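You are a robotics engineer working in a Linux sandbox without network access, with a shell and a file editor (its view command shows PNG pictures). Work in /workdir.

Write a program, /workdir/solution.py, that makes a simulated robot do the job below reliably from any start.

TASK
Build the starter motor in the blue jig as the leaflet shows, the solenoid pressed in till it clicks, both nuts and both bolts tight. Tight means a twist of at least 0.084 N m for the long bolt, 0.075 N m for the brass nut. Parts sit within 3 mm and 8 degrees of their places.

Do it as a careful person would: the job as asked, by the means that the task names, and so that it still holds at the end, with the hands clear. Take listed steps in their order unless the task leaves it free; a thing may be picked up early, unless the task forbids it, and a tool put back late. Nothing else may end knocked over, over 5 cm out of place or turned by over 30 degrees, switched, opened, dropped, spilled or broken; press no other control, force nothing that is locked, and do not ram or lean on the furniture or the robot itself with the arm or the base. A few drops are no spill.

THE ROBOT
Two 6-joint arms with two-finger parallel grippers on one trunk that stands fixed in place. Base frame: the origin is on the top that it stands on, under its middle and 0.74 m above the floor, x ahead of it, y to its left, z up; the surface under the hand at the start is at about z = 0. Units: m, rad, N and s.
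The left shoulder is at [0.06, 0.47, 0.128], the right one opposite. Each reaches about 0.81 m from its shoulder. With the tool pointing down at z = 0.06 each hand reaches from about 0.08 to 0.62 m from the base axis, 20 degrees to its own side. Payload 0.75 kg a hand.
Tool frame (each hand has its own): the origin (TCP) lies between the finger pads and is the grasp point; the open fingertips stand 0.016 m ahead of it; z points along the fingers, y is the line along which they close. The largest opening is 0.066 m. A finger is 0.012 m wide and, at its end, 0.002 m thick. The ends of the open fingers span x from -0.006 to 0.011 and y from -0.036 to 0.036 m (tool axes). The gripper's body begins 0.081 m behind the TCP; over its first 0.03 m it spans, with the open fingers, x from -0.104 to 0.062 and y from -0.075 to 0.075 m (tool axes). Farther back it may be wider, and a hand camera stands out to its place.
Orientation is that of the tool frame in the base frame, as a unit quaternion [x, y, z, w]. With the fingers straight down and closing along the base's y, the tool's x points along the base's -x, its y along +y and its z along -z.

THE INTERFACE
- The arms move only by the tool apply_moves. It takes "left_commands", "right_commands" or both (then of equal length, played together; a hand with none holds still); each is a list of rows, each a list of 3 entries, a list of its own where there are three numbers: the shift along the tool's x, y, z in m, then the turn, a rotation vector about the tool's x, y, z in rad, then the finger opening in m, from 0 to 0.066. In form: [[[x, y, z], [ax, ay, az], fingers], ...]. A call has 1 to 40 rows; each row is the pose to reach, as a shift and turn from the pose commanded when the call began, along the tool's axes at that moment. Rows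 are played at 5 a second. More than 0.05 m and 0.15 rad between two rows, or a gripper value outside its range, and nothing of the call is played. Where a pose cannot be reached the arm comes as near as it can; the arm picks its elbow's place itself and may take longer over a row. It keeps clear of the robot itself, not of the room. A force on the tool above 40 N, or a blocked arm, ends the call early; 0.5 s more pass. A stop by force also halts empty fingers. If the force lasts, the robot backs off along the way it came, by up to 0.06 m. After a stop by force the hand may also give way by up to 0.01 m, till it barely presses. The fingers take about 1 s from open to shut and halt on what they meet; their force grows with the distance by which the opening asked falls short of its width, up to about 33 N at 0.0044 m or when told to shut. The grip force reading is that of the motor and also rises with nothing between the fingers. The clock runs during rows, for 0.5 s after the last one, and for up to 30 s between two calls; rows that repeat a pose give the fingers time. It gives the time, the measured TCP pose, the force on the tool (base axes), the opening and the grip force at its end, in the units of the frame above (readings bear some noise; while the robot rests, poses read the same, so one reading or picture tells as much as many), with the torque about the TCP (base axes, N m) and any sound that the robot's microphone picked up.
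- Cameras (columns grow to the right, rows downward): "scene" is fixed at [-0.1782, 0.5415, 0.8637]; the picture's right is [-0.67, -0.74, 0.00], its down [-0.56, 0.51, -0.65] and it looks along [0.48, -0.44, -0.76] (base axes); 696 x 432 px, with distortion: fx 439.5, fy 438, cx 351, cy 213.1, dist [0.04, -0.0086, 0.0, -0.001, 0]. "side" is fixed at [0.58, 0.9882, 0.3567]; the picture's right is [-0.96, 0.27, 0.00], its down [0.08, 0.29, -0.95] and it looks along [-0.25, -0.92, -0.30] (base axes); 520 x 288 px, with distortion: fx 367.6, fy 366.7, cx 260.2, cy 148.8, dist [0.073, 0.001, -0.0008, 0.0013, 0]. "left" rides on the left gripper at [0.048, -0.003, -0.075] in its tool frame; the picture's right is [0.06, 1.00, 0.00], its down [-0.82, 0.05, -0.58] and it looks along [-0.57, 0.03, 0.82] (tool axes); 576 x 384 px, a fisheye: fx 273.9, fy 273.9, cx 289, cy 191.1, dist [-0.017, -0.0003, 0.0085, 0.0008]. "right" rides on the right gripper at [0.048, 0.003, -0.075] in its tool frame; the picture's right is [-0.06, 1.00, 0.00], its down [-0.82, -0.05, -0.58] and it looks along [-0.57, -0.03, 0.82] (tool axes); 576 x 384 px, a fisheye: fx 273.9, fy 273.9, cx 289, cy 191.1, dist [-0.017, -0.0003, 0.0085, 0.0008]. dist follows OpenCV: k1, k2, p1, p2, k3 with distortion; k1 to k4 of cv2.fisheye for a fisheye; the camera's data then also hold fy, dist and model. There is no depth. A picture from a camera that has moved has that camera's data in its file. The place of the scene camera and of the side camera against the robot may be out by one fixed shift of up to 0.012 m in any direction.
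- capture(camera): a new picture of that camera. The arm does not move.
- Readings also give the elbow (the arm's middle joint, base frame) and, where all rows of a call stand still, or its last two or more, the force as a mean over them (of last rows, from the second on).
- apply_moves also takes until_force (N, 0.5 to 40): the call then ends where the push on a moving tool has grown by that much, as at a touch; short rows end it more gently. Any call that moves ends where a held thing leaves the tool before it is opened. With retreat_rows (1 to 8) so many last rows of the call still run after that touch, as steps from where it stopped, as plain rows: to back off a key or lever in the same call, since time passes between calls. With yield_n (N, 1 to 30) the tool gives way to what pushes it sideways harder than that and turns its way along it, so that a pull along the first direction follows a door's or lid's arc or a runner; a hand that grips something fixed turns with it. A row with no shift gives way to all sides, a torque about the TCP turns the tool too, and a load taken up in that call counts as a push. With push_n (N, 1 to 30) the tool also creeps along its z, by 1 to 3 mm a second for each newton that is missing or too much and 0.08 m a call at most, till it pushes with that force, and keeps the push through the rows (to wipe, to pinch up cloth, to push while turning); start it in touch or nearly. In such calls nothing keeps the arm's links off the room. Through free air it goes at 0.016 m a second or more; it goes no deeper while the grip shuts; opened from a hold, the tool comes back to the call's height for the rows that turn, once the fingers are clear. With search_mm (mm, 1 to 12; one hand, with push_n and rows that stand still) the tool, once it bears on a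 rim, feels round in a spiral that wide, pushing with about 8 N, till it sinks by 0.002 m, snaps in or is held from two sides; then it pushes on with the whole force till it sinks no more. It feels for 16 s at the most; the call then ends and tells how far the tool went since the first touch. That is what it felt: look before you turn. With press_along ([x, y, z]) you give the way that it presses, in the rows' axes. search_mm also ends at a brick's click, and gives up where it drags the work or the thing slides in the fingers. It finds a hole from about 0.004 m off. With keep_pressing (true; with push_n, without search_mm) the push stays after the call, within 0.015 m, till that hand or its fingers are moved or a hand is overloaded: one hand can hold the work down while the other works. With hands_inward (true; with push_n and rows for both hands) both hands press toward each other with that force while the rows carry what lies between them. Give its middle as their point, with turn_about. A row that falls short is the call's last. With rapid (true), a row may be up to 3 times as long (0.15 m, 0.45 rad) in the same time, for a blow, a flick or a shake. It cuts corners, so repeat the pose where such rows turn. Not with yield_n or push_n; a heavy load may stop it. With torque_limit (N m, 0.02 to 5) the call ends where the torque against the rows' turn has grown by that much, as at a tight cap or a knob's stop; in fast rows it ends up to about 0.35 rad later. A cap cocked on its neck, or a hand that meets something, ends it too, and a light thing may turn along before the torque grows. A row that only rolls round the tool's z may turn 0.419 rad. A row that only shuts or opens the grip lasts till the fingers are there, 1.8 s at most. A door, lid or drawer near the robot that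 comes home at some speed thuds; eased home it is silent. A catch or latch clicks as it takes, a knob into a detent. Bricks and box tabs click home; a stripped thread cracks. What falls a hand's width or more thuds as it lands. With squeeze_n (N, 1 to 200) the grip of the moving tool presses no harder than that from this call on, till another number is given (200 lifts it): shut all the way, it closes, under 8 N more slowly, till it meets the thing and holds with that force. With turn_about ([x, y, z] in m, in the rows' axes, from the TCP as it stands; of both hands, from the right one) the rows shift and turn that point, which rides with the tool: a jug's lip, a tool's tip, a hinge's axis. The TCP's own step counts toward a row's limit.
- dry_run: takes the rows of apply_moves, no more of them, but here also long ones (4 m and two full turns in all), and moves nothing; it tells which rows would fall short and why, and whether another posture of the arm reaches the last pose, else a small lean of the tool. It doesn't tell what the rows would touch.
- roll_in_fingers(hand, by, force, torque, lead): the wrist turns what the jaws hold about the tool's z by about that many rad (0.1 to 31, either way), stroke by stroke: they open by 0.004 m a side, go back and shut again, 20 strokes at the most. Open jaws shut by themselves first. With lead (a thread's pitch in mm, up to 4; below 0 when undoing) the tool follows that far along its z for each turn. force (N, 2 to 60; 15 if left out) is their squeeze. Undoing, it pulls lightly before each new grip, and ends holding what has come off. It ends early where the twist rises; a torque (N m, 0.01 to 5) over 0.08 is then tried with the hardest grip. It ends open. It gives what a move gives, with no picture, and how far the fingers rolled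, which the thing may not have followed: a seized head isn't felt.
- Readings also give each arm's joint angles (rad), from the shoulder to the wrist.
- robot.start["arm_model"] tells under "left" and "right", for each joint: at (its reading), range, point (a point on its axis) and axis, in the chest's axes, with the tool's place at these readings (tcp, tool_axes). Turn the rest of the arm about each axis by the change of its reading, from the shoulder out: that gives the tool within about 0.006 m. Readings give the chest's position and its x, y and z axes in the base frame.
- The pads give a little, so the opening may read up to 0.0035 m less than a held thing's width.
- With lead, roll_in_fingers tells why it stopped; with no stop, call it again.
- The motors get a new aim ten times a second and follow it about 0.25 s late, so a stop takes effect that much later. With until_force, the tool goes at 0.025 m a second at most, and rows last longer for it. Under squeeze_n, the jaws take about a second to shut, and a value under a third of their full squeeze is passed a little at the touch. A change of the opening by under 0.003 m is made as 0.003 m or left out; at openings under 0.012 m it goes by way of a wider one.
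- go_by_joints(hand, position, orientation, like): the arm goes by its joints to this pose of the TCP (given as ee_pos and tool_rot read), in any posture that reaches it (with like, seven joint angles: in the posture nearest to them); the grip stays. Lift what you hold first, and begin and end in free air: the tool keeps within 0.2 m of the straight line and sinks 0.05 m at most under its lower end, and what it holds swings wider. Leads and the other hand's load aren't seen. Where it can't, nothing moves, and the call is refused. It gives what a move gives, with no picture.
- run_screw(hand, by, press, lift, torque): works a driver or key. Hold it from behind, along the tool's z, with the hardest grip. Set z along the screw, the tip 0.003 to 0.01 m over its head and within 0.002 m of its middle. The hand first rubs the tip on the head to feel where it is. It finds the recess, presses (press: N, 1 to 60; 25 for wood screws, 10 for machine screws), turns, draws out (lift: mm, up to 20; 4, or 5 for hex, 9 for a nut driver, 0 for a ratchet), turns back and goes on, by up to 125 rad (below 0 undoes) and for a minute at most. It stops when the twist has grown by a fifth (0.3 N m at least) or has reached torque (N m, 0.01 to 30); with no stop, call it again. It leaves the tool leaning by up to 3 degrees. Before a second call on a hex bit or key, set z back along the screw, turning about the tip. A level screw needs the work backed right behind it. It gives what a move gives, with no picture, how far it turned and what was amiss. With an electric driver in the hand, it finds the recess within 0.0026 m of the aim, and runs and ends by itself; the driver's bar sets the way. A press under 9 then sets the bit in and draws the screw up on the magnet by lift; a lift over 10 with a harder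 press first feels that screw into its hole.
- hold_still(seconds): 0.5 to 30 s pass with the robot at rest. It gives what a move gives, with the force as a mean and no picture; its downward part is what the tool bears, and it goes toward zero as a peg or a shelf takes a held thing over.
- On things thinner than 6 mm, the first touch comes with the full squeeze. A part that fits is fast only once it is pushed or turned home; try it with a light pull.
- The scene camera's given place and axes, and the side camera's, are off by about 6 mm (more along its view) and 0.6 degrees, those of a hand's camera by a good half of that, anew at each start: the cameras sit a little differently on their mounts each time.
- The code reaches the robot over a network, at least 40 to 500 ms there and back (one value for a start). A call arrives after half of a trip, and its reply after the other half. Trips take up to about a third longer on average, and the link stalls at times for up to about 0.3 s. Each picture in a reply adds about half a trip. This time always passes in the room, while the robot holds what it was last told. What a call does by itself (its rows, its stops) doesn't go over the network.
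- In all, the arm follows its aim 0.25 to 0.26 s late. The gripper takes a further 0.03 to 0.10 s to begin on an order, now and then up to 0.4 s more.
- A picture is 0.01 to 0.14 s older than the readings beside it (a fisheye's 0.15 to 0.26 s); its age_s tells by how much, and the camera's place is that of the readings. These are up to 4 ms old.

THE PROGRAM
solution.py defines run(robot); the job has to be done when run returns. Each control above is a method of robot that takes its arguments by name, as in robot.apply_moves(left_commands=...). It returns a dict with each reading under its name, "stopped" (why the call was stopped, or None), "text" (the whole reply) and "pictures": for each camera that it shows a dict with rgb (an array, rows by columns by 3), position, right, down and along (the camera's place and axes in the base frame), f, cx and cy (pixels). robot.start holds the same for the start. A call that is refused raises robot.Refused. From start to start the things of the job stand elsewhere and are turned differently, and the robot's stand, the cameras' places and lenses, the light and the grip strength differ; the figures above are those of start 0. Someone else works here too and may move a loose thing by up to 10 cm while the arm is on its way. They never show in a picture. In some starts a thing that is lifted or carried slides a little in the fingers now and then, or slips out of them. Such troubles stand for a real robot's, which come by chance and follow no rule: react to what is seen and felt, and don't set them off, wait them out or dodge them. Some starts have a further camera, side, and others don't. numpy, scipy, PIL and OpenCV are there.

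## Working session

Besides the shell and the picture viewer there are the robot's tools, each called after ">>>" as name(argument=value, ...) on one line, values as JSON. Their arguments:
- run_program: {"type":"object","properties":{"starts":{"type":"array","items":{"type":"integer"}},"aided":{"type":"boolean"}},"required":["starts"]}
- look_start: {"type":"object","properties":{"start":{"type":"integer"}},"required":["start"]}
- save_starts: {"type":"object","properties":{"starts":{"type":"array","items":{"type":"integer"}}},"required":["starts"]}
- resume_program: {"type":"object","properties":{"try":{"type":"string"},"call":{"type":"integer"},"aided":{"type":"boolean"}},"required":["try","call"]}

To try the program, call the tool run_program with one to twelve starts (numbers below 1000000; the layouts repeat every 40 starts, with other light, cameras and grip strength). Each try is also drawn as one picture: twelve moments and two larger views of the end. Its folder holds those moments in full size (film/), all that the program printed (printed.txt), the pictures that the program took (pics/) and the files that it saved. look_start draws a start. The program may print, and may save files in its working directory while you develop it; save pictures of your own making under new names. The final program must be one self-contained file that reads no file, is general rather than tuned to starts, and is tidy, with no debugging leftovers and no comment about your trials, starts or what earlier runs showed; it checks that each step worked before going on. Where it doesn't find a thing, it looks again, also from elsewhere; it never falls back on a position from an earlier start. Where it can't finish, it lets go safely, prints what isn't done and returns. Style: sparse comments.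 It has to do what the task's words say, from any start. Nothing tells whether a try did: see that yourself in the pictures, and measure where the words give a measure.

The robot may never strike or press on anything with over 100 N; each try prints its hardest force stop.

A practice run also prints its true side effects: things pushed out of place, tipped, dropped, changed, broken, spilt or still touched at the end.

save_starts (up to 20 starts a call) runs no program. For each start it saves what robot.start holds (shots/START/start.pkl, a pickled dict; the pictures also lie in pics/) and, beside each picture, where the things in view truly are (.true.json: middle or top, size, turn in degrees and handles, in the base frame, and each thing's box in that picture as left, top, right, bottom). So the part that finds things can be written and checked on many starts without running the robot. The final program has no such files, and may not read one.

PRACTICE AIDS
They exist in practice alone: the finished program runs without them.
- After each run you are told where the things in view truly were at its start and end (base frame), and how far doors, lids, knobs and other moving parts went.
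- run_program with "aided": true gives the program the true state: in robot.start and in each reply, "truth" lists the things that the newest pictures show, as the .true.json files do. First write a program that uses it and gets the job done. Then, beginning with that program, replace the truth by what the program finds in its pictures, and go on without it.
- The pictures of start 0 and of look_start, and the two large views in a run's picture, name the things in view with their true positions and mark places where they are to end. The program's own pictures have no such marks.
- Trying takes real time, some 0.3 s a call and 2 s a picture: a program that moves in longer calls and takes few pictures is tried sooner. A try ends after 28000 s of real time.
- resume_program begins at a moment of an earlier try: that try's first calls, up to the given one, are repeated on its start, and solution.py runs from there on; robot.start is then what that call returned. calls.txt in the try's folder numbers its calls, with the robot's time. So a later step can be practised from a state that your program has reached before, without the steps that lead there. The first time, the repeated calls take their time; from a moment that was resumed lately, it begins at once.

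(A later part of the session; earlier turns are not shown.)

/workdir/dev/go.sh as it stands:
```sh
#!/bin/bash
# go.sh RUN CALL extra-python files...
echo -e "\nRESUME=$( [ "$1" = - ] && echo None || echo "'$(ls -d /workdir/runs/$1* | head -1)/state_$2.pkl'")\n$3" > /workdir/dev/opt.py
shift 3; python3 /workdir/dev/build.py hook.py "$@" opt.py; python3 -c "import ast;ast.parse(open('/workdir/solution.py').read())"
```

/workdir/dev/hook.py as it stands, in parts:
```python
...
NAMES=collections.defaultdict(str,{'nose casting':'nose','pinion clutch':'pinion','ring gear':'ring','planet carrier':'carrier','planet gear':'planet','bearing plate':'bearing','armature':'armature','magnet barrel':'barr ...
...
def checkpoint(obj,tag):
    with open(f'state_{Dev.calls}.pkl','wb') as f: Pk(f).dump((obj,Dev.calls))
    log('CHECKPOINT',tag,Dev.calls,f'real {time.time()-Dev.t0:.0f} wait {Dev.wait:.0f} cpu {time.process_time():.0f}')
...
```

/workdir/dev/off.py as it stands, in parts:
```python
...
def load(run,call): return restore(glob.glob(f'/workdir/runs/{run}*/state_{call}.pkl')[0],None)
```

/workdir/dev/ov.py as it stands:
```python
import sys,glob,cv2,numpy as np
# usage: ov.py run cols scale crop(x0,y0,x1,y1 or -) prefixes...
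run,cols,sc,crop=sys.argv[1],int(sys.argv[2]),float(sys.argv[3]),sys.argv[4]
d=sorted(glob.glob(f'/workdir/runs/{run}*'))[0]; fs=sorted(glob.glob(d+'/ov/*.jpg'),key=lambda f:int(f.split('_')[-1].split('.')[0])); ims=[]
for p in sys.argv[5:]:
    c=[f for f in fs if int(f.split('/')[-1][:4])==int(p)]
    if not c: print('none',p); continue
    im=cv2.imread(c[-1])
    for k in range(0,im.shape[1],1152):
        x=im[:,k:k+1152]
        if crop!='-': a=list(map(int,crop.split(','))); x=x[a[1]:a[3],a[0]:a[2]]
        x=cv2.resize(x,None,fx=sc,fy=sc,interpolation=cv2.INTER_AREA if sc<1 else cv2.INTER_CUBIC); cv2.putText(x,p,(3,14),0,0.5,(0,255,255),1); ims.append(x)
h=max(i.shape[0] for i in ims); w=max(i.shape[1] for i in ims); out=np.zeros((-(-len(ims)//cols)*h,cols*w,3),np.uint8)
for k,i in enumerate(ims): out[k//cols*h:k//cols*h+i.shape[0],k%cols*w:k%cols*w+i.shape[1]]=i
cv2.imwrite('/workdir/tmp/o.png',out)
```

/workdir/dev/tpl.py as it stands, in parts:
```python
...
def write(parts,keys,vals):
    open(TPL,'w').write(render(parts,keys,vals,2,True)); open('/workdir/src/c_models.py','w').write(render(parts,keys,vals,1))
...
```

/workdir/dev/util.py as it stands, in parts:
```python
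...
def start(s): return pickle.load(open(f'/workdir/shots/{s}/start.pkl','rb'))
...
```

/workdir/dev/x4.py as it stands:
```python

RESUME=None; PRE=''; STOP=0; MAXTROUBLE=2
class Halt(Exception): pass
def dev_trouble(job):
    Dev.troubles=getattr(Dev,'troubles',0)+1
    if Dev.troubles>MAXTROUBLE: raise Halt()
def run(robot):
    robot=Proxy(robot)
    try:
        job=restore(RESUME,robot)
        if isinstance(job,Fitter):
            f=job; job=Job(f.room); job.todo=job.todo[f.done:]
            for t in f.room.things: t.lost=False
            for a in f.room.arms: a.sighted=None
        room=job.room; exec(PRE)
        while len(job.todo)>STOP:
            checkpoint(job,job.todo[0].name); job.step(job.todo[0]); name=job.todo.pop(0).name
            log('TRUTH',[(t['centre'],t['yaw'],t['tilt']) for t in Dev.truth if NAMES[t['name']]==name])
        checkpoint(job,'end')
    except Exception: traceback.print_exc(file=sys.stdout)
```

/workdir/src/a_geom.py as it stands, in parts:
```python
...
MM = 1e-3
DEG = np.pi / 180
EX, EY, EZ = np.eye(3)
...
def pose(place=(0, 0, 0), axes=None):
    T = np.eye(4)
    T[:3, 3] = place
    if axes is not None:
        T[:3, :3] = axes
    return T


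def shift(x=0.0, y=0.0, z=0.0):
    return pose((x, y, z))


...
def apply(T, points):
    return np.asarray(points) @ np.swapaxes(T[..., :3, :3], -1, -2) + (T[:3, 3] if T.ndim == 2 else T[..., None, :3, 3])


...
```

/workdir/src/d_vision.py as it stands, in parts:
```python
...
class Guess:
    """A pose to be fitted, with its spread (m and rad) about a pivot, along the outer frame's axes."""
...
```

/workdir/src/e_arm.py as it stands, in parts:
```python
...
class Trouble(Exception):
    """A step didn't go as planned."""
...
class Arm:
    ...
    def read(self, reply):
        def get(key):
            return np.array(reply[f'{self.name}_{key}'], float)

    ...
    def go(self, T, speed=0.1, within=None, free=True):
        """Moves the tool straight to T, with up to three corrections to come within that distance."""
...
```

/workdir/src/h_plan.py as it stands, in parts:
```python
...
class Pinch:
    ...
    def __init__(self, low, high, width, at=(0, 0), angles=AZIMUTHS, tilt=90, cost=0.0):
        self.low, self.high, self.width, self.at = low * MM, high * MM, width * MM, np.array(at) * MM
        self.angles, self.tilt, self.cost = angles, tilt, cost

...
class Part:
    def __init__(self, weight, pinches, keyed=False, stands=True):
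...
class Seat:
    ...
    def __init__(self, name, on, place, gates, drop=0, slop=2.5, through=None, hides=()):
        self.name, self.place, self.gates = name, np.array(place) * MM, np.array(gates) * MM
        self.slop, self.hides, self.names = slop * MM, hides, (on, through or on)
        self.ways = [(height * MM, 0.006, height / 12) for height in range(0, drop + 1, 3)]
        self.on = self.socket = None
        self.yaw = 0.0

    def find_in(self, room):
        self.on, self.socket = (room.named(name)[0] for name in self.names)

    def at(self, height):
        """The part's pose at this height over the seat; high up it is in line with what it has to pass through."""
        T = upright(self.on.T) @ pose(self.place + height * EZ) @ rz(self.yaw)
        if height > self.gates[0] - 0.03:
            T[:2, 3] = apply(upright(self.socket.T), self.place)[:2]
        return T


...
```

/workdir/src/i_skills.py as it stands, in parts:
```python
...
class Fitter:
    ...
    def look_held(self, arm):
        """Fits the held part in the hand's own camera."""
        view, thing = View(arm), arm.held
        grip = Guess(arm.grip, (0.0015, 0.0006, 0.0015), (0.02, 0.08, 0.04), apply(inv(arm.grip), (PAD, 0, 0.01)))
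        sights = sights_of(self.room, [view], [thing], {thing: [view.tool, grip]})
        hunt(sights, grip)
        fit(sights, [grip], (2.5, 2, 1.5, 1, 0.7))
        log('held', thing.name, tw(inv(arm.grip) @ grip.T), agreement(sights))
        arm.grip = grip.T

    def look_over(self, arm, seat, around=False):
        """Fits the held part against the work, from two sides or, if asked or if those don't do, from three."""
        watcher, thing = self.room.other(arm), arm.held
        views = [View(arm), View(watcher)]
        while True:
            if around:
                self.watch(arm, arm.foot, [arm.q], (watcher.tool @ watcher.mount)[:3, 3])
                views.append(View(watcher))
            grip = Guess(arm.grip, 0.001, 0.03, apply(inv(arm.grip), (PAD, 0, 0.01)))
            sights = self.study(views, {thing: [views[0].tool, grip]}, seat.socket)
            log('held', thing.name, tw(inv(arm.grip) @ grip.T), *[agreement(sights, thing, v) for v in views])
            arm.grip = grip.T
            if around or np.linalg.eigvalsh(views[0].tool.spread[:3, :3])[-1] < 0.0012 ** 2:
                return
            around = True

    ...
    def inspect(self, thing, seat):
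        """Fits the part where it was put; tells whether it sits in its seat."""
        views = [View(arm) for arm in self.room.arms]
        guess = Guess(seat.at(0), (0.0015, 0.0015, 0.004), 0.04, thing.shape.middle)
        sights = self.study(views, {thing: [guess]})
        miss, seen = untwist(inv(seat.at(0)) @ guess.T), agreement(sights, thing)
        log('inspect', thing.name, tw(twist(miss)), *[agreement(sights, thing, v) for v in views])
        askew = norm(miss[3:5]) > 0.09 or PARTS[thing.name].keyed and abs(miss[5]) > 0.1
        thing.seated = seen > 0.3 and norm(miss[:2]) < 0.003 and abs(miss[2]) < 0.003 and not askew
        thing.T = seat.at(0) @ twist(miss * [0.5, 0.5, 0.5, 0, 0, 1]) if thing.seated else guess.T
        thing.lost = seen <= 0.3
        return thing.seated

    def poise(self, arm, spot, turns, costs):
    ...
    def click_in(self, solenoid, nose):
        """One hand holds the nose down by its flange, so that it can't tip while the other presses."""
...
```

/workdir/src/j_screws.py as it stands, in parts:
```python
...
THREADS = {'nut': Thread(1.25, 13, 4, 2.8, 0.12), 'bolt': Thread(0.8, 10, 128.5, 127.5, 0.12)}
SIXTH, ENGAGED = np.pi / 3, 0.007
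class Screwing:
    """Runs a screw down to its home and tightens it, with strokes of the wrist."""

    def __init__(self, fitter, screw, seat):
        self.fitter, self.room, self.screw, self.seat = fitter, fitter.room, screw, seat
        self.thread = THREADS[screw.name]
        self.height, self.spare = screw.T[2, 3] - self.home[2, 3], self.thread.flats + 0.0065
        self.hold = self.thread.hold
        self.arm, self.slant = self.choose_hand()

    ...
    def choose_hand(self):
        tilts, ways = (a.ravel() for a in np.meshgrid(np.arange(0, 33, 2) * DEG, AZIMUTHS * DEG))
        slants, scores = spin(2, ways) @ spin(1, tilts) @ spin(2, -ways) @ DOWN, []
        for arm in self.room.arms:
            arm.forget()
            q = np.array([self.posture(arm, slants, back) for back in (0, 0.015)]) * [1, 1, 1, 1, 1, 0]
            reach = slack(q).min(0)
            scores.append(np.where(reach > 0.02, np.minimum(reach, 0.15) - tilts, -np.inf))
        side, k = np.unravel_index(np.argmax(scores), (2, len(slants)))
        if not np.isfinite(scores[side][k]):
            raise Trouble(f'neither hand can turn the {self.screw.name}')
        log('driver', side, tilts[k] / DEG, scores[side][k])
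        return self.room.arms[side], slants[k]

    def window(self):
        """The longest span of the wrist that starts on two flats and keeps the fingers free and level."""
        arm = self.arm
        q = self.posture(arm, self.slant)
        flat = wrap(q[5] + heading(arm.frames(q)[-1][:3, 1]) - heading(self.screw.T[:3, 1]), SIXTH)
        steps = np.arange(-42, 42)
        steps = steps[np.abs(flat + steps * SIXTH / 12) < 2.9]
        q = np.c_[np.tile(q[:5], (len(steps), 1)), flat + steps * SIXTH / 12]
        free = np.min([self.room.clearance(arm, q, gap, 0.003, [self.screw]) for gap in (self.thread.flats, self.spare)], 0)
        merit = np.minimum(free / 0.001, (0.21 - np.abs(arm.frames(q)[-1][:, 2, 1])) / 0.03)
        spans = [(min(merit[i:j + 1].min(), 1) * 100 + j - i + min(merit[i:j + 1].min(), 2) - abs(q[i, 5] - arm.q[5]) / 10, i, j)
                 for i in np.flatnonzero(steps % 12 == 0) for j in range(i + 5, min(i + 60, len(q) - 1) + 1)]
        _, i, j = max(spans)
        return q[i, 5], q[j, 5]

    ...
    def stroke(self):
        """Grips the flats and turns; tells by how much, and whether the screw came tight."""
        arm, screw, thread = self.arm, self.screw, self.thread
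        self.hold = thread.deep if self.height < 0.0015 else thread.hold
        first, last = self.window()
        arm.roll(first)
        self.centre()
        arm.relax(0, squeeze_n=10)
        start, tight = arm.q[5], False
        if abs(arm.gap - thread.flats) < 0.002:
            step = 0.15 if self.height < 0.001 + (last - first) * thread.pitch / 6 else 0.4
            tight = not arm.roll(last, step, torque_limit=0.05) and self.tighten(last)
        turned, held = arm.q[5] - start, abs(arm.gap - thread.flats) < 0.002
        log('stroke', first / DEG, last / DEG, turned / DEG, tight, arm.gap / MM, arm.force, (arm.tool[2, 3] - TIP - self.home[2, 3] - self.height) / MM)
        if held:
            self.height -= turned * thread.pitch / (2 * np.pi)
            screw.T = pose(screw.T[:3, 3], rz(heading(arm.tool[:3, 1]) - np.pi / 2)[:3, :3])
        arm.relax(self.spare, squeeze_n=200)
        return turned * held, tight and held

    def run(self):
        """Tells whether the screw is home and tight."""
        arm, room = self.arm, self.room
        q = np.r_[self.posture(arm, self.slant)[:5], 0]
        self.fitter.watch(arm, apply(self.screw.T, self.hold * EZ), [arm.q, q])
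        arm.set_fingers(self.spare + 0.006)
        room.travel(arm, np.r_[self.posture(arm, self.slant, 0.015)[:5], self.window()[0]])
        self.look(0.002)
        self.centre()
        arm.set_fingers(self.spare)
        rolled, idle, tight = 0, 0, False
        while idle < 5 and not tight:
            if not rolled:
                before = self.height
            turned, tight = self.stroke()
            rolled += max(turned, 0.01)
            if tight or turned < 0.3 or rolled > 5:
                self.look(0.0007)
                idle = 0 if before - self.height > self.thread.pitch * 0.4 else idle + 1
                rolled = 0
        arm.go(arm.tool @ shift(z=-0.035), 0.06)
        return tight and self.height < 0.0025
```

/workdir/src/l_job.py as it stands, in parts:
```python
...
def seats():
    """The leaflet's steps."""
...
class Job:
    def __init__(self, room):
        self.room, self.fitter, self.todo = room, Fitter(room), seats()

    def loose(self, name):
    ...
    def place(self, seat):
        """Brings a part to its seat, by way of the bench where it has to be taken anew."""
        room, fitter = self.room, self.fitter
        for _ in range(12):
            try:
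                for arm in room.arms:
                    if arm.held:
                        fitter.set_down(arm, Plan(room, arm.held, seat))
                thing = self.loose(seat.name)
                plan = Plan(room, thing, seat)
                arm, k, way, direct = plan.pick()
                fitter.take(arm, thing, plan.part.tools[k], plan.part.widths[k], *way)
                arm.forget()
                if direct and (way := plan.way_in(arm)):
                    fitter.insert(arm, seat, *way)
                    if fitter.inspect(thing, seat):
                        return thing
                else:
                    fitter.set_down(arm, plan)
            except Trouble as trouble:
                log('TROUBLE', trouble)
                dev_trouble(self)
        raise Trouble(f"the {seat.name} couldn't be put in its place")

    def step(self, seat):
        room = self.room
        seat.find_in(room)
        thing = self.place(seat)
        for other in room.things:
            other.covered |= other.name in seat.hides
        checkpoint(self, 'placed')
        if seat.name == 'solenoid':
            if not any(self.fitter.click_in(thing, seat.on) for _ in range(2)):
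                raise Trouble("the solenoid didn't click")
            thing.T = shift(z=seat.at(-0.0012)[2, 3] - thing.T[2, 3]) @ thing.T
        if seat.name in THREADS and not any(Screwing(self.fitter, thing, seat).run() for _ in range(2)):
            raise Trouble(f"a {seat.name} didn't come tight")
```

```bash
cd /workdir; grep -v "centre\|reply" runs/045_start10/log.txt | cut -c1-170
```

```text
[1082 0s] CHECKPOINT bolt 1082 real 1 wait 0 cpu 1
[1082 0s] plan right [np.int64(12), np.int64(1)] True -0.80 -0.80 [ 0. 20.]
[1085 1438s] locate bolt [-0.1  1.5  0.2] [ -0.6  -0.9 -29.6] tool [ 1.2  0.2  0.8 -0.3 -0.1  0.1] 0.67
[1085 1438s] TROUBLE the bolt is turned otherwise than it seemed
[1085 1438s] plan right [np.int64(16), np.int64(1)] True -0.81 -0.80 [ 0. 20.]
[1088 1441s] locate bolt [-0.  -0.2  0.1] [ 0.6 -1.   0.9] tool [ 0.8  0.1  0.9 -0.3  0.2  0.2] 0.51
[1090 1443s] locate bolt [-0.2  0.1 -0. ] [-0.5  0.3 -1.2] tool [ 0.1 -0.2 -0.2  0.1 -0.  -0. ] 0.50
[1091 1445s] at grasp [-0.3  0.2 -0.4  0.1 -0.2 -0.2] [1.6 0.6 3.4]
[1093 1447s] gap 10.00 10.40 33.00 [-0.3  0.5  1.2  0.  -0.3  0.1]
[1095 1449s] held bolt [ 7.3 11.5  2.1  3.8 -2.6 -2. ] 0.51
[1095 1449s] insert -0.00 [0. 6.]
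[1096 1450s] route True 27 tilt 0.00 [ 0.3  0.3  1.4  0.7  1.3 -1.6] [ 0.8  0.3  0.8  0.4  1.4 -0.6] 0.14
[1100 1454s]   study r[-5.8 -4.8  3.8] 0.00 l[-0.4 -0.3  1. ] 0.64 motor [ 0.  -0.3] [ 0.5 -0.6  0.1]
[1100 1454s] held bolt [-2.  -2.6  0.3 -1.4  1.2  0.1] 0.64 0.68
[1103 1465s]   study r[ 0.  -3.9  0.5] 0.00 l[-0.1 -0.3  1.1] 0.63 l[1.2 0.  1. ] 0.60 motor [-0.  -0.4] [-0.4  0.3 -0.5]
[1103 1465s] held bolt [-2.1 -3.6  0.2 -1.8  1.1  0.3] 0.66 0.68 0.63
[1103 1465s]   gate [-9.6 -6.1 10.3] [-3.5  2.2  0.2]
[1109 1470s]   study r[-0.3  1.2  1. ] 0.00 l[ 1.1 -0.3  0.2] 0.60 motor [0.1 0. ] [-0.4  0.7 -0.3]
[1109 1470s] held bolt [ 0.6  0.9  0.8  0.2 -0.1  0.6] 0.66 0.56
[1112 1481s]   study r[0.  1.2 2.2] 0.00 l[ 1.4 -0.3  0.4] 0.60 l[-0.8  1.2 -1.1] 0.61 motor [ 0.2 -0. ] [-0.  -0.1 -0. ]
[1112 1481s] held bolt [ 0.3  0.9  0.1  0.3 -0.   0.7] 0.66 0.55 0.57
[1112 1481s]   gate [ 1.1 -0.3 -0.4] [0.3 0.7 1.2]
[1119 1486s]   study r[-1.6 -1.9 -1. ] 0.00 l[0.7 0.7 0.1] 0.62 motor [-0.2  0. ] [ 0.3 -0.6  0.8]
[1119 1486s] held bolt [-0.2 -1.2  0.2 -0.7  0.  -1.3] 0.66 0.62
[1122 1498s]   study r[-0.8 -1.3 -0. ] 0.00 l[0.8 1.  0.2] 0.62 l[ 1.4  0.3 -1.2] 0.62 motor [-0.1 -0.1] [-0.1  0.  -0.5]
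[1122 1498s] held bolt [ 0.5  0.7  0.2  0.2 -0.1 -0.9] 0.67 0.62 0.58
[1122 1498s]   gate [-0.5 -1.5  0.8] [-1.2 -0.6 -2. ]
[1127 1504s]   lower 11.01 [ 0.8 -1.4 -1.4] [8.3 8.8 7.2] 10.00
[1128 1505s]   lower 0.00 [ 0.6 -0.6 -1. ] [8.3 7.8 5.7] 10.00
[1134 1508s]   study r[ 1.7  1.4 -0.1] 0.97 l[0.4 0.6 1.4] 0.62 motor [-0.   0.3] [ 0.1 -0.1 -1.8]
[1134 1508s] held bolt [-2.  -2.5 -0.5 -0.7  0.7  0.2] 0.67 0.55
[1134 1508s]   gate [ 0.7 -1.1 -2.4] [0.1 0.  0.4]
[1136 1511s]   lower 80.79 [-0.1 -0.8 -0.6] [7.6 8.3 5.9] 10.00
[1137 1512s]   lower 68.74 [-1.   0.1  0.8] [7.1 8.2 4.5] 10.00
[1138 1514s]   lower 57.92 [-0.4 -0.3  1.9] [6.6 7.1 5. ] 10.00
[1139 1515s]   lower 47.86 [ 0.2  0.9 -0.7] [7.2 7.4 3.3] 10.00
[1140 1517s]   lower 35.39 [-0.7  0.  -1. ] [6.4 6.9 3.8] 10.00
[1141 1518s]   lower 22.93 [-0.7  1.  -0.4] [7.1 7.5 3.1] 10.00
[1142 1519s]   lower 11.25 [-0.9  0.7 -0.2] [6.6 7.3 2. ] 10.00
[1143 1521s]   lower 0.00 [-0.8  1.2  0.7] [7.1 6.7 2.8] 10.00
[1146 1522s]   study r[-0.7 -0.3 -3.2] 0.53 l[0.5 0.7 0.4] 0.62 motor [-0.  0.] [-0.   0.1  3.6]
[1146 1522s] held bolt [-0.4 -1.1 -0.4 -0.6  0.2  0.5] 0.67 0.53
[1146 1522s]   gate [1.8 0.3 1.8] [-0.4 -0.5  0.8]
[1149 1525s]   lower 0.00 [1.  0.4 2.4] [ 0.  -3.9 11.5] 10.00
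[1149 1525s] down [-1.1  0.   2.4 -0.7  0.3 -0.4]
[1154 1529s]   study l[-0.4  0.3 -0.1] 0.60 r[ 0.2  0.8 -0.1] 0.57 motor [0.1 0.3]
[1154 1529s] inspect bolt [ 0.6  2.9  1.2  1.3 -0.5  0.8] 0.51 0.63
[1154 1529s] CHECKPOINT placed 1154 real 107 wait 98 cpu 9
[1154 1529s] driver 1 12.00 -0.06
[1159 1534s]   study r[ 1.3 -2.7 -0.9] 0.61 l[ 1.8  2.  -1.8] 0.57 motor [-0.2  0. ] [ 0.5  0.2 -0.9]
[1159 1534s]   look 7.62 [ 0.1 -0.1  7.4 -0.3 -0.2 -1. ] 0.59 0.50 [(0.173, -126.0)]
[1168 1545s] stroke -26.33 68.67 94.65 False 9.20 [-4.6 -7.2 -6.3] 131.60
[1174 1552s] stroke 8.31 68.31 58.90 False 9.70 [-2.8 -4.4 -0.6] 128.27
[1179 1558s] stroke 7.86 67.86 59.64 False 9.90 [0.5 2.4 0. ] 127.72
[1184 1564s] stroke 7.57 67.57 59.42 False 9.60 [-3.3 -5.2  0.2] 129.98
[1189 1571s] stroke 7.21 67.21 59.59 False 9.90 [3.9 6.2 3.5] 127.95
[1192 1571s]   study r[1.6 0.7 0. ] 0.60 l[ 2.  -1.2 -1.3] 0.58 motor [ 0.2 -0.2] [-0.3 -0.2  0.3]
[1192 1571s]   look 6.68 [  0.2  -0.1   7.2  -0.1   0.2 153.2] 0.45 0.48 [(0.172, -72.0)]
[1195 1576s] stroke -0.36 69.64 69.10 False 9.90 [-4.4 -7.2 -3.7] 127.88
[1201 1585s] stroke -50.72 69.28 119.63 False 9.50 [4.7 8.2 8.3] 130.94
[1208 1595s] stroke -51.17 68.83 119.12 False 9.70 [5.7 7.  8.4] 129.05
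[1211 1596s]   study r[-0.4  0.2 -0. ] 0.59 l[ 0.9 -0.5 -0.7] 0.58 motor [0.1 0. ] [ 0.   0.1 -0. ]
[1211 1596s]   look 6.53 [  0.2   0.    6.6   0.1   0.1 149.6] 0.46 0.52 [(0.172, -13.0)]
[1216 1602s] stroke 3.28 68.28 64.11 False 9.60 [6.2 9.4 7.8] 128.90
[1223 1611s] stroke 7.59 67.59 59.13 False 9.70 [4.  4.9 1.3] 128.58
[1230 1619s] stroke 6.93 66.93 58.90 False 9.90 [2.8 4.3 4.4] 127.74
[1237 1627s] stroke 6.32 66.32 59.59 False 9.60 [-2.4 -3.5  0. ] 129.85
[1244 1634s] stroke 5.94 65.94 59.30 False 9.30 [-1.3 -2.5 -0.3] 131.07
[1247 1635s]   study r[ 0.1 -0.2 -0.2] 0.59 l[ 0.5  0.2 -0.3] 0.58 motor [ 0.1 -0.1] [ 0.  -0.1  0. ]
[1247 1635s]   look 5.96 [  0.1  -0.1   5.5   0.1   0.1 148.7] 0.46 0.53 [(0.171, 50.0)]
[1252 1642s] stroke 4.33 69.33 64.17 False 9.70 [-5.2 -8.1 -4.3] 127.92
[1258 1650s] stroke -51.29 68.71 119.00 False 9.60 [-4.8 -9.2 -2.3] 130.14
[1263 1656s] stroke 8.13 68.13 59.19 False 9.70 [-1.2 -0.4  0.5] 127.86
[1268 1662s] stroke 7.43 67.43 59.64 False 9.60 [-4.  -7.  -0.4] 130.14
[1271 1664s]   study r[-0.   0.  -0.2] 0.59 l[ 0.3  0.  -0.2] 0.58 motor [ 0.  -0.2] [-0.2 -0.1  0. ]
[1271 1664s]   look 4.85 [ -0.1  -0.2   4.5  -0.    0.  168.5] 0.53 0.53 [(0.17, 109.0)]
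[1277 1671s] stroke -15.43 69.57 84.22 False 9.70 [-0.3 -0.3 -0.5] 129.57
[1284 1681s] stroke -51.12 68.88 119.23 False 9.70 [ 0.7 -0.3  0.4] 129.08
[1290 1688s] stroke 8.41 68.41 0.00 False 12.70 [0.4 2.8 0.7] 124.67
[1293 1689s]   study r[-0.  -0.2 -0.2] 0.54 l[ 0.1  0.3 -0.1] 0.58 motor [-0.5 -0.3] [-0.3  0.  -0. ]
[1293 1689s]   look 4.06 [ -0.7  -0.5   4.3   0.   -0.2 133.9] 0.48 0.00 [(0.169, -73.0)]
[1298 1695s] stroke -40.50 69.50 0.00 False 12.00 [-3.9 -5.6 -0.8] 126.37
[1301 1696s]   study r[ 0.4 -0.3  0.7] 0.60 l[ 0.1 -0.2 -0.1] 0.58 motor [-0.1  0.6] [ 0.7  0.4 -0.2]
[1301 1696s]   look 4.27 [  0.5   1.    5.3  -0.1   0.2 145.9] 0.53 0.38 [(0.169, -82.0)]
[1305 1702s] stroke 6.99 66.99 60.10 False 9.60 [-3.7 -7.1 -2.5] 129.55
[1310 1708s] stroke 6.81 66.81 59.47 False 9.60 [3.3 6.3 2.7] 127.71
[1314 1713s] stroke 6.65 66.65 59.30 False 9.50 [1.6 2.6 2.5] 128.42
[1321 1721s] stroke 6.09 66.09 59.42 False 9.50 [4.7 8.9 8.3] 128.54
[1328 1728s] stroke 5.67 65.67 59.13 False 9.70 [-3.1 -5.8 -2.2] 125.97
[1331 1730s]   study r[ 0.8  0.4 -0.2] 0.58 l[ 0.   0.  -0.4] 0.58 motor [ 0.3 -0.2] [-0.4 -0.7  0.2]
[1331 1730s]   look 4.66 [  0.2  -0.2   3.7   0.    0.1 171.8] 0.55 0.54 [(0.169, -10.0)]
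[1334 1735s] stroke -18.74 66.26 83.94 False 10.00 [0.8 3.5 2.5] 128.23
[1341 1742s] stroke 5.60 65.60 59.47 False 9.70 [3.1 4.1 2. ] 126.68
[1347 1749s] stroke 4.93 69.93 64.23 False 9.90 [3.4 7.3 4. ] 127.33
[1354 1759s] stroke -50.61 69.39 119.40 False 9.60 [4.9 7.8 7.8] 129.41
[1357 1760s]   study r[ 0.2 -0.3 -0.4] 0.57 l[-0.1  0.1  0.2] 0.58 motor [ 0.1 -0.1] [0.  0.1 0. ]
[1357 1760s]   look 2.93 [  0.1  -0.1   2.6   0.    0.  164.4] 0.54 0.60 [(0.168, 47.0)]
[1363 1768s] stroke -11.38 68.62 79.18 False 9.90 [-3.3 -5.1 -2.4] 127.64
[1370 1775s] stroke 7.88 67.88 59.19 False 10.00 [2.3 3.9 5.1] 127.80
[1376 1782s] stroke 7.44 67.44 59.42 False 9.70 [-4.6 -5.5 -2.1] 127.78
[1383 1790s] stroke 6.95 66.95 59.30 False 9.70 [-2.9 -3.7 -0.4] 127.68
[1388 1795s] stroke 6.22 66.22 58.96 False 10.90 [-2.9 -4.8 -0.8] 127.92
[1391 1796s]   study r[ 0.1 -0.4 -0.5] 0.56 l[-0.9 -0.1 -1.2] 0.55 motor [ 0.  -0.2] [-0.   1.   0.4]
[1391 1796s]   look 1.87 [ -0.2  -0.3   1.5  -0.1  -0.  145.1] 0.56 0.61 [(0.167, 134.0)]
[1397 1803s] stroke 8.29 48.29 38.50 False 9.90 [1.  0.6 0.2] 128.23
[1406 1815s]   tighten True -109.38 9.30 0.14
[1406 1815s] stroke -133.01 -108.01 23.84 False 9.30 [2.8 4.4 6.4] 128.96
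[1413 1826s]   tighten False 26.30 9.60 -0.04
[1414 1827s]   tighten False 27.39 9.60 -0.01
[1414 1827s] stroke 10.87 45.87 17.59 True 9.60 [4.8 7.5 9.2] 127.86
[1417 1828s]   study r[ 1.1 -0.8  0.4] 0.56 l[-0.2  0.3 -0.6] 0.54 motor [-0.4  0.4] [ 0.1 -0.6 -1.1]
[1417 1828s]   look 1.29 [ -0.4   0.5   0.3  -0.2   0.2 167.5] 0.62 0.61 [(0.167, 99.0)]
[1418 1830s] TRUTH [([0.367, -0.03, 0.167], 99.0, 0), ([0.463, -0.236, 0.071], -110.0, 0)]
[1418 1830s] CHECKPOINT end 1418 real 511 wait 495 cpu 17
```

```bash
cd /workdir; python3 dev/ov.py 045 4 0.9 330,30,830,430 1154 1293 1391 1417; python3 - <<'EOF'
import pickle
s=pickle.load(open('/workdir/shots/10/start.pkl','rb'))
print([ (j['range']) for j in s['arm_model']['right']['joints']] if 'joints' in s['arm_model']['right'] else s['arm_model']['right'])
EOF
```

```text
{'at': [0.89867, 0.24539, 0.0, 1.22435, 0.00052, 1.68843, 0.89274], 'range': [[-3.05433, 3.05433], [-1.81514, 1.22173], [0.0, 0.0], [0.03491, 3.10669], [-3.05433, 3.05433], [-1.8326, 2.19911], [-3.05433, 3.05433]], 'point': [[0.06, -0.47, -0.048], [0.06, -0.47, 0.0], [0.06, -0.47, 0.0], [0.1413, -0.3678, 0.2766], [0.2652, -0.2121, 0.2968], [0.3272, -0.1342, 0.3069], [0.3261, -0.1356, 0.2021]], 'axis': [[0.0, 0.0, 1.0], [-0.7825, 0.6227, 0.0], [0.0, 0.0, 0.0], [-0.7825, 0.6227, 0.0], [0.6195, 0.7785, 0.1009], [-0.7825, 0.6227, 0.0006], [-0.0107, -0.0125, -0.9999]], 'slides': [False, False, False, False, False, False, False], 'tcp': [0.3251, -0.1367, 0.1072], 'tool_axes': [[-0.9999, -0.0051, 0.01], [-0.0052, 0.9999, -0.0125], [-0.0099, -0.0125, -0.9999]]}
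```

View /workdir/tmp/o.png

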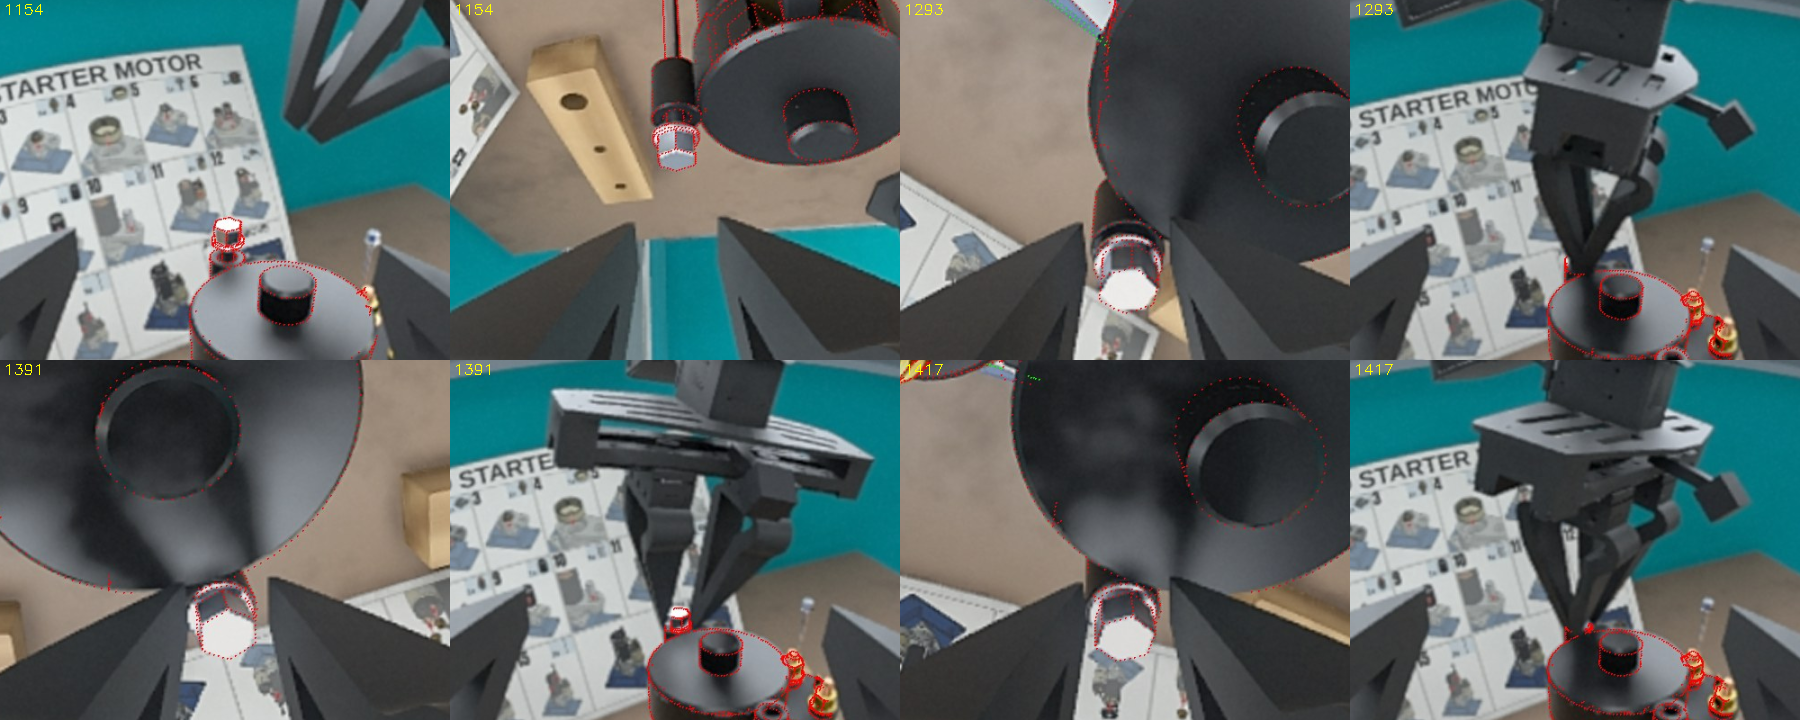

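```bash
cd /workdir; python3 - <<'EOF'
p='/workdir/src/j_screws.py'; s=open(p).read()
s=s.replace("np.minimum(reach, 0.15) - tilts","0.5 * np.minimum(reach, 0.15) - tilts")
s=s.replace("np.arange(0, 33, 2) * DEG","np.arange(0, 33, 1.5) * DEG")
s=s.replace("for back in (0, 0.015)]) * [1, 1, 1, 1, 1, 0]","for back in (0, 0.012)]) * [1, 1, 1, 1, 1, 0]").replace("self.slant, 0.015)","self.slant, 0.012)")
s=s.replace("        merit = np.minimum(free / 0.001, (0.21 - np.abs(","        rocking = 0.3 if self.height > 0.0015 else 0.2\n        merit = np.minimum(free / 0.001, (rocking - np.abs(")
s=s.replace('''    def run(self):
        """Tells whether the screw is home and tight."""''','''    def run(self, short=None):
        """Tells whether the screw is home and tight, or as far short of that as asked."""''')
s=s.replace("while idle < 5 and not tight:","while idle < 5 and not tight and not (short and self.height < short):")
s=s.replace('''        arm.go(arm.tool @ shift(z=-0.035), 0.06)
        return tight and self.height < 0.0025''','''        arm.go(arm.tool @ shift(z=-0.025), 0.06)
        screw.T = pose(self.seat.at(self.height - ENGAGED)[:3, 3], screw.T[:3, :3])
        return (tight or short) and self.height < 0.0025''')
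s=s.replace("        arm, room = self.arm, self.room\n        q = np.r_","        arm, room, screw = self.arm, self.room, self.screw\n        q = np.r_").replace("apply(self.screw.T, self.hold * EZ)","apply(screw.T, self.hold * EZ)")
s=s.replace("def __init__(self, fitter, screw, seat):\n        self.fitter, self.room, self.screw, self.seat = fitter, fitter.room, screw, seat\n        self.thread = THREADS[screw.name]","def __init__(self, fitter, seat):\n        self.fitter, self.room, self.screw, self.seat = fitter, fitter.room, seat.thing, seat\n        self.thread = THREADS[seat.name]").replace("self.height, self.spare = screw.T[2, 3]","self.height, self.spare = seat.thing.T[2, 3]")
s=s.replace("- self.height) / MM)","- self.height - self.hold) / MM)")
open(p,'w').write(s)
p='/workdir/src/i_skills.py'; s=open(p).read()
s=s.replace("grip = Guess(arm.grip, (0.0015, 0.0006, 0.0015), (0.02, 0.08, 0.04), apply","grip = Guess(arm.grip, (0.0015, 0.0006, 0.0015), (0.01, 0.015 + 0.012 * arm.load, 0.03), apply")
s=s.replace("< 0.0012 ** 2","< 0.0015 ** 2")
open(p,'w').write(s)
p='/workdir/src/h_plan.py'; s=open(p).read()
s=s.replace("self.on = self.socket = None","self.on = self.socket = self.thing = None")
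open(p,'w').write(s)
p='/workdir/src/l_job.py'; s=open(p).read()
s=s.replace("self.room, self.fitter, self.todo = room, Fitter(room), seats()\n","""self.room, self.fitter, self.todo = room, Fitter(room), []
        *parts, one, other = seats()
        for seat in parts:
            after = {'solenoid': ['click'], 'nut': ['tighten']}.get(seat.name, [])
            self.todo += [(action, seat) for action in ['place', *after]]
        self.todo += [('place', one), ('place', other), ('snug', other), ('tighten', one), ('tighten', other)]
""")
i=s.index('    def step(self, seat):')
s=s[:i]+'''    def click(self, seat):
        if not any(self.fitter.click_in(seat.thing, seat.on) for _ in range(2)):
            raise Trouble("the solenoid didn't click")
        seat.thing.T = shift(z=seat.at(-0.0012)[2, 3] - seat.thing.T[2, 3]) @ seat.thing.T

    def snug(self, seat):
        """Leaves a bolt just short of home, so that the cover stays level while the other one is tightened."""
        self.tighten(seat, 0.0018)

    def tighten(self, seat, short=None):
        if not any(Screwing(self.fitter, seat).run(short) for _ in range(2)):
            raise Trouble(f"a {seat.name} didn't run home")
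'''
s=s.replace('''        room, fitter = self.room, self.fitter
        for _ in range(12):''','''        room, fitter = self.room, self.fitter
        seat.find_in(room)
        for _ in range(12):''')
s=s.replace('''                        return thing
''','''                        seat.thing = thing
                        for other in room.things:
                            other.covered |= other.name in seat.hides
                        return
''')
open(p,'w').write(s)
p='/workdir/dev/x4.py'; s=open(p).read()
s=s.replace("job.todo=job.todo[f.done:]","job.todo=job.todo[-5:]")
s=s.replace("checkpoint(job,job.todo[0].name); job.step(job.todo[0]); name=job.todo.pop(0).name","action,seat=job.todo[0]; checkpoint(job,action+' '+seat.name); getattr(job,action)(seat); name=job.todo.pop(0)[1].name")
s=s.replace("if NAMES[t['name']]==name])","if NAMES[t['name']] in (name,seat.socket.name)])")
open(p,'w').write(s)
EOF
dev/go.sh 043 1082 'STOP=0' x4.py
```

```text
(no output)
```

>>> resume_program(try="043_start10", call=1082, aided=true)

```text
start 10: the program ran to its end; ended at 1726 s after 248 calls; force stops 0; side effects: st bolt is still touched; picture: runs/046_start10/film.png
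truly, at the start (base frame, m): nose casting middle [0.315, 0.212, 0.035], turned -102.0 degrees; pinion clutch middle [0.567, 0.224, 0.038], turned -176.0 degrees; ring gear middle [0.583, 0.362, 0.013], turned -61.0 degrees; planet carrier middle [0.252, 0.357, 0.038], turned 127.0 degrees; planet gear middle [0.239, 0.086, 0.006], turned -24.0 degrees; planet gear middle [0.184, 0.111, 0.006], turned 162.0 degrees; planet gear middle [0.206, 0.251, 0.006], turned 96.0 degrees; bearing plate middle [0.442, 0.015, 0.005], turned 166.0 degrees; armature middle [0.472, 0.42, 0.06], turned -100.0 degrees; magnet barrel middle [0.583, -0.402, 0.045], turned 69.0 degrees; solenoid plunger middle [0.224, -0.331, 0.022], turned -32.0 degrees; brush plate middle [0.252, -0.21, 0.016], turned -154.0 degrees; brush cover middle [0.19, -0.082, 0.02], turned -88.0 degrees; new solenoid middle [0.398, -0.414, 0.026], turned 106.0 degrees; long bolt middle [0.478, -0.195, 0.071], turned -111.0 degrees; long bolt middle [0.463, -0.236, 0.071], turned -111.0 degrees
truly, at the end (base frame, m): nose casting middle [0.323, -0.045, 0.079], turned -91.0 degrees; armature middle [0.325, -0.03, 0.167], turned -73.0 degrees; magnet barrel middle [0.325, -0.03, 0.155], turned 128.0 degrees; brush plate middle [0.325, -0.05, 0.198], turned -90.0 degrees; brush cover middle [0.324, -0.029, 0.22], turned -84.0 degrees; new solenoid middle [0.324, -0.094, 0.153], turned -90.0 degrees; long bolt middle [0.366, -0.024, 0.265], turned -155.0 degrees; long bolt middle [0.463, -0.236, 0.071], turned -111.0 degrees; brass nut middle [0.34, -0.096, 0.19], turned 91.0 degrees; brass nut middle [0.308, -0.096, 0.188], turned 65.0 degrees; starter leaflet middle [0.644, -0.034, 0.133], turned -89.0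 degrees; square block middle [0.296, -0.234, 0.012], turned -101.0 degrees; bolt block middle [0.471, -0.216, 0.021], turned -111.0 degrees; shaft block middle [0.48, 0.24, 0.021], turned -90.0 degrees
Traceback (most recent call last):
  File "solution.py", line 2013, in place
    fitter.set_down(arm, Plan(room, arm.held, seat))
    ~~~~~~~~~~~~~~~^^^^^^^^^^^^^^^^^^^^^^^^^^^^^^^^^
  File "solution.py", line 1763, in set_down
    goal, (height, spare) = plan.goal_on_bench(arm)
                            ~~~~~~~~~~~~~~~~~~^^^^^
  File "solution.py", line 1572, in goal_on_bench
    raise Trouble(f'no place was found to set the {self.thing.name} down')
<run_path>.Trouble: no place was found to set the bolt down

During handling of the above exception, another exception occurred:

Traceback (most recent call last):
  File "solution.py", line 2142, in run
    action,seat=job.todo[0]; checkpoint(job,action+' '+seat.name); getattr(job,action)(seat); name=job.todo.pop(0)[1].name
                                                                   ~~~~~~~~~~~~~~~~~~~^^^^^^
  File "solution.py", line 2030, in place
    dev_trouble(self)
    ~~~~~~~~~~~^^^^^^
  File "solution.py", line 2131, in dev_trouble
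    if Dev.troubles>MAXTROUBLE: raise Halt()
                                ^^^^^^^^^^^^
<run_path>.Halt
```

```bash
cd /workdir; grep -v "centre\|reply\|study\|lower" runs/046_start10/log.txt | cut -c1-150
```

```text
[1082 0s] CHECKPOINT place bolt 1082 real 1 wait 0 cpu 1
[1082 0s] plan right [np.int64(12), np.int64(1)] True -0.80 -0.80 [ 0. 20.]
[1085 1438s] locate bolt [-0.1  2.2  0.1] [ -0.7  -0.8 -29.2] tool [ 1.2  0.2  0.3 -0.2 -0.1  0.1] 0.64
[1085 1438s] TROUBLE the bolt is turned otherwise than it seemed
[1085 1438s] plan right [np.int64(16), np.int64(1)] True -0.81 -0.80 [ 0. 20.]
[1088 1442s] locate bolt [-0.1 -1.4  0.2] [-0.  -0.6 -1.6] tool [ 0.8 -0.1  1.8 -0.2 -0.   0.1] 0.50
[1090 1443s] locate bolt [ 0.  -0.2  0.1] [-0.7 -0.3  0.7] tool [-0.1 -0.   0.3 -0.  -0.1  0. ] 0.50
[1093 1447s] at grasp [-0.5 -0.1 -0.3 -0.1  0.1 -0.1] [ 0.   0.4 -4.1]
[1095 1449s] gap 9.90 10.40 33.50 [-1.7 -0.3 -1.4 -0.  -0.1 -0.1]
[1097 1451s] held bolt [-1.6 -3.3 -2.7 -1.1  0.4 -0.7] 0.57
[1097 1451s] insert -0.02 [0. 6.]
[1098 1452s] route True 27 tilt 0.00 [ 0.3  0.3  1.3  0.6  1.3 -1.5] [ 1.   0.3  0.7  0.   1.4 -0.1] 0.15
[1102 1456s] held bolt [ 2.7  3.1  0.7  0.9 -0.9 -0.5] 0.66 0.66
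[1105 1468s] held bolt [ 0.4  0.6  0.4  0.  -0.  -0.7] 0.66 0.64 0.41
[1105 1468s]   gate [-3.8 -2.6 12.1] [ 0.3 -0.4 -0.8]
[1111 1472s] held bolt [ 1.1  2.7  0.4  1.  -0.4 -1.3] 0.63 0.38
[1114 1483s] held bolt [-1.7 -3.3  0.2 -1.7  0.8 -0.5] 0.64 0.56 0.54
[1114 1483s]   gate [-0.8  7.4 -5.5] [-0.3  0.7 -2.3]
[1120 1487s] held bolt [ 0.   0.9 -0.   0.4 -0.  -0.3] 0.64 0.63
[1123 1498s] held bolt [ 1.2  2.4  0.1  1.1 -0.5 -0.5] 0.66 0.62 0.61
[1123 1498s]   gate [ 1.1 -0.4  0.3] [ 1.  -1.1 -0.8]
[1127 1501s] held bolt [-1.3 -1.1  0.4 -0.6  0.6 -0. ] 0.67 0.56
[1130 1512s] held bolt [-0.  -0.1  0.1 -0.1  0.1 -0.3] 0.67 0.57 0.62
[1130 1512s]   gate [ 0.1  0.3 -0.5] [-1.1  0.7 -0.7]
[1139 1520s] held bolt [ 0.5  1.5 -0.3  0.9 -0.3  0.6] 0.68 0.56
[1139 1520s]   gate [-1.5 -1.4 -1.2] [ 0.9 -0.   0.7]
[1142 1522s] held bolt [ 0.5  0.7 -0.4  0.6 -0.4 -0.3] 0.68 0.59
[1142 1522s]   gate [-1.  -2.2 -1.4] [ 0.6 -0.2 -0. ]
[1147 1525s] held bolt [ 0.1  0.1 -0.1  0.  -0.   0.1] 0.68 0.56
[1147 1525s]   gate [-0.5 -1.6  0.7] [-0.1 -0.1  0. ]
[1153 1533s]   caught 53.52 [ 1.5 -0.6]
[1159 1537s] held bolt [-4.7 -9.   0.2 -3.8  2.1  0.1] 0.65 0.60
[1159 1537s]   gate [-0.7  3.   2.2] [-2.9  2.2  0.6]
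[1164 1540s] held bolt [ 0.4  1.1 -0.   0.4 -0.2  0.7] 0.63 0.57
[1164 1540s]   gate [0.3 1.5 1. ] [ 0.6 -0.1  0.7]
[1175 1552s] held bolt [-0.3 -2.1 -0.5 -0.7  0.   1.4] 0.63 0.54
[1175 1552s]   gate [-1.3  0.8  0.9] [0.8 0.3 0.9]
[1178 1555s]   caught 5.30 [2.2 7. ]
[1182 1557s] held bolt [ 2.6  4.9  0.4  2.  -1.1 -0.3] 0.63 0.65
[1182 1557s]   gate [ 1.6 -2.3  1.3] [ 0.6 -0.9 -0.2]
[1186 1560s] held bolt [ 0.6  1.2 -0.   0.5 -0.2  0.1] 0.61 0.59
[1186 1560s]   gate [-0.3  0.8  0.1] [ 0.5 -0.  -0. ]
[1188 1563s]   caught 5.11 [2.5 6. ]
[1191 1566s]   caught 4.82 [3.9 6.6]
[1193 1569s]   caught 5.12 [2.2 1.8]
[1198 1576s] held bolt [ 8.   3.4  0.4  1.6 -3.6 -0.2] 0.51 0.56 0.48
[1198 1576s]   gate [6.  2.7 0.5] [ 0.9 -2.4 -0.1]
[1203 1580s] held bolt [-5.   3.6  0.   1.7  2.1 -0.9] 0.64 0.64
[1203 1580s]   gate [-4.4  5.  -0.6] [ 1.8  2.  -0.7]
[1208 1583s] held bolt [ 0.3  0.3  0.2 -0.  -0.1  0.4] 0.62 0.65
[1208 1583s]   gate [-0.5  1.5  0.6] [-0.3  0.2  0.4]
[1212 1587s]   caught 4.93 [4.  7.1]
[1215 1591s] down [-2.6 -2.3 -3.7  0.   0.1 -0.1]
[1220 1594s] inspect bolt [ 1.1 -5.1 -5.7 -0.5 -1.2 -2.3] 0.67 0.62
[1220 1594s] plan right [np.int64(16), np.int64(1)] True -1.08 -0.80 [ 0. 20.]
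[1223 1598s] locate bolt [-0.1  1.9 -0.1] [ 0.3 -0.2 -1.4] tool [ 0.2 -0.4 -0.8  0.   0.2 -0. ] 0.67
[1226 1600s] locate bolt [ 0.6  0.9 -0. ] [ 0.6  0.2 -0.4] tool [ 0.8  0.  -0.7  0.   0.1 -0. ] 0.75
[1227 1602s] at grasp [-0.7  0.2  0.4 -0.1  0.1  0. ] [-3.7 -6.5 -3.1]
[1229 1604s] gap 10.00 10.40 32.90 [-1.3 -0.   0.6  0.   0.   0.3]
[1231 1608s] held bolt [-0.3  9.3  1.7  1.8  1.1  1.1] 0.65
[1231 1608s] insert -0.00 [0. 6.]
[1232 1614s] route True 4 tilt 0.00 [ 1.   0.3  0.8  0.   1.3 -0. ] [ 1.   0.3  0.8 -0.1  1.3  0.1] 0.01
[1235 1615s] held bolt [ 2.2  3.5  0.7  0.9 -0.5 -0.3] 0.66 0.57
[1238 1626s] held bolt [ 0.6  1.   0.3  0.1 -0.1  0.1] 0.66 0.57 0.47
[1238 1626s]   gate [-1.7  8.4  9.9] [ 0.9 -0.3  0. ]
[1243 1629s] held bolt [ 1.3  1.1  0.2  0.3 -0.4 -0.2] 0.65 0.64
[1243 1629s]   gate [ 2.3 -1.9  0.1] [ 0.2 -0.6 -0.5]
[1248 1632s] held bolt [ 0.6  0.6  0.2  0.1 -0.2  0.4] 0.68 0.62
[1248 1632s]   gate [ 0.2 -0.4  0.3] [-0.1  0.   0.4]
[1254 1637s] held bolt [ 0.2  0.2 -0.   0.1 -0.1  0.2] 0.67 0.61
[1254 1637s]   gate [-1.8  0.8 -2.3] [0.1 0.1 0.1]
[1263 1645s] held bolt [-1.2 -2.2  0.  -0.9  0.4 -0.7] 0.69 0.60
[1266 1657s] held bolt [ 0.2  0.2 -0.   0.1 -0.1 -0.4] 0.69 0.59 0.59
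[1266 1657s]   gate [ 0.8 -0.6  2.1] [-1.2 -0.3 -1.1]
[1279 1672s] held bolt [-1.8 -4.8 -1.1 -1.1  0.2  0.2] 0.52 0.60
[1279 1672s]   gate [ 0.   0.8 -0.7] [0.5 0.4 1.2]
[1283 1676s] down [-2.  -2.7  1.1 -0.8  0.5  0.2]
[1288 1680s] inspect bolt [ 3.8  3.4  0.9  1.9 -2.   1.8] 0.46 0.64
[1288 1680s] plan right [np.int64(16), np.int64(1)] True -0.80 -0.80 [ 0. 20.]
[1291 1683s] locate bolt [ 0.1  1.1 -0.2] [ 0.6 -1.2 -0.3] tool [-0.3 -0.1 -1.3 -0.2  0.4  0.1] 0.64
[1293 1685s] locate bolt [ 0.7  0.7 -0.2] [ 1.2 -0.5 -0.7] tool [ 0.7  0.2 -1.1 -0.   0.2 -0. ] 0.69
[1295 1688s] at grasp [ 0.4 -0.3  0.7  0.1 -0.   0.1] [4.1 6.6 2.6]
[1297 1690s] gap 10.00 10.40 31.80 [-0.2  0.7 -0.8 -0.2 -0.3 -0.2]
[1299 1694s] held bolt [ 2.3  3.9  1.8  0.4 -0.3  0.2] 0.68
[1299 1694s] insert -0.00 [0. 6.]
[1300 1695s] route True 5 tilt 0.00 [ 1.   0.2  0.9 -0.1  1.3  0. ] [ 1.   0.3  0.8 -0.1  1.3  0. ] 0.01
[1303 1696s] held bolt [-1.8 -2.4  0.1 -1.1  0.8  0.2] 0.67 0.59
[1305 1706s] held bolt [ 0.1  0.1  0.   0.  -0.   0.1] 0.67 0.59 0.44
[1305 1706s]   gate [-8.4 -4.1 12.8] [-1.6  1.1 -0.1]
[1311 1711s] held bolt [ 0.3  0.   0.  -0.1 -0.1  0. ] 0.63 0.47
[1311 1711s]   gate [-0.4 -0.3  1. ] [-0.3  0.  -0.1]
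[1315 1714s] held bolt [ 0.6  1.2  0.4  0.2 -0.   0.2] 0.63 0.45
[1315 1714s]   gate [0.2 5.  2.2] [ 0.3  0.2 -0.1]
[1320 1717s] held bolt [-0.9 -1.  -0.  -0.4  0.4 -0. ] 0.62 0.48
[1320 1717s]   gate [-0.7  0.4 -0.1] [-0.3  0.3 -0.2]
[1330 1726s] held bolt [-1.5 -0.8 -0.2 -0.2  0.6  0.1] 0.62 0.56
[1330 1726s] TROUBLE no free way for the left arm
[1330 1726s] rest -inf [  74.3 -206.5    2.5  -50.9   71.9    0. ] -1.34 0
[1330 1726s] TROUBLE no place was found to set the bolt down
```

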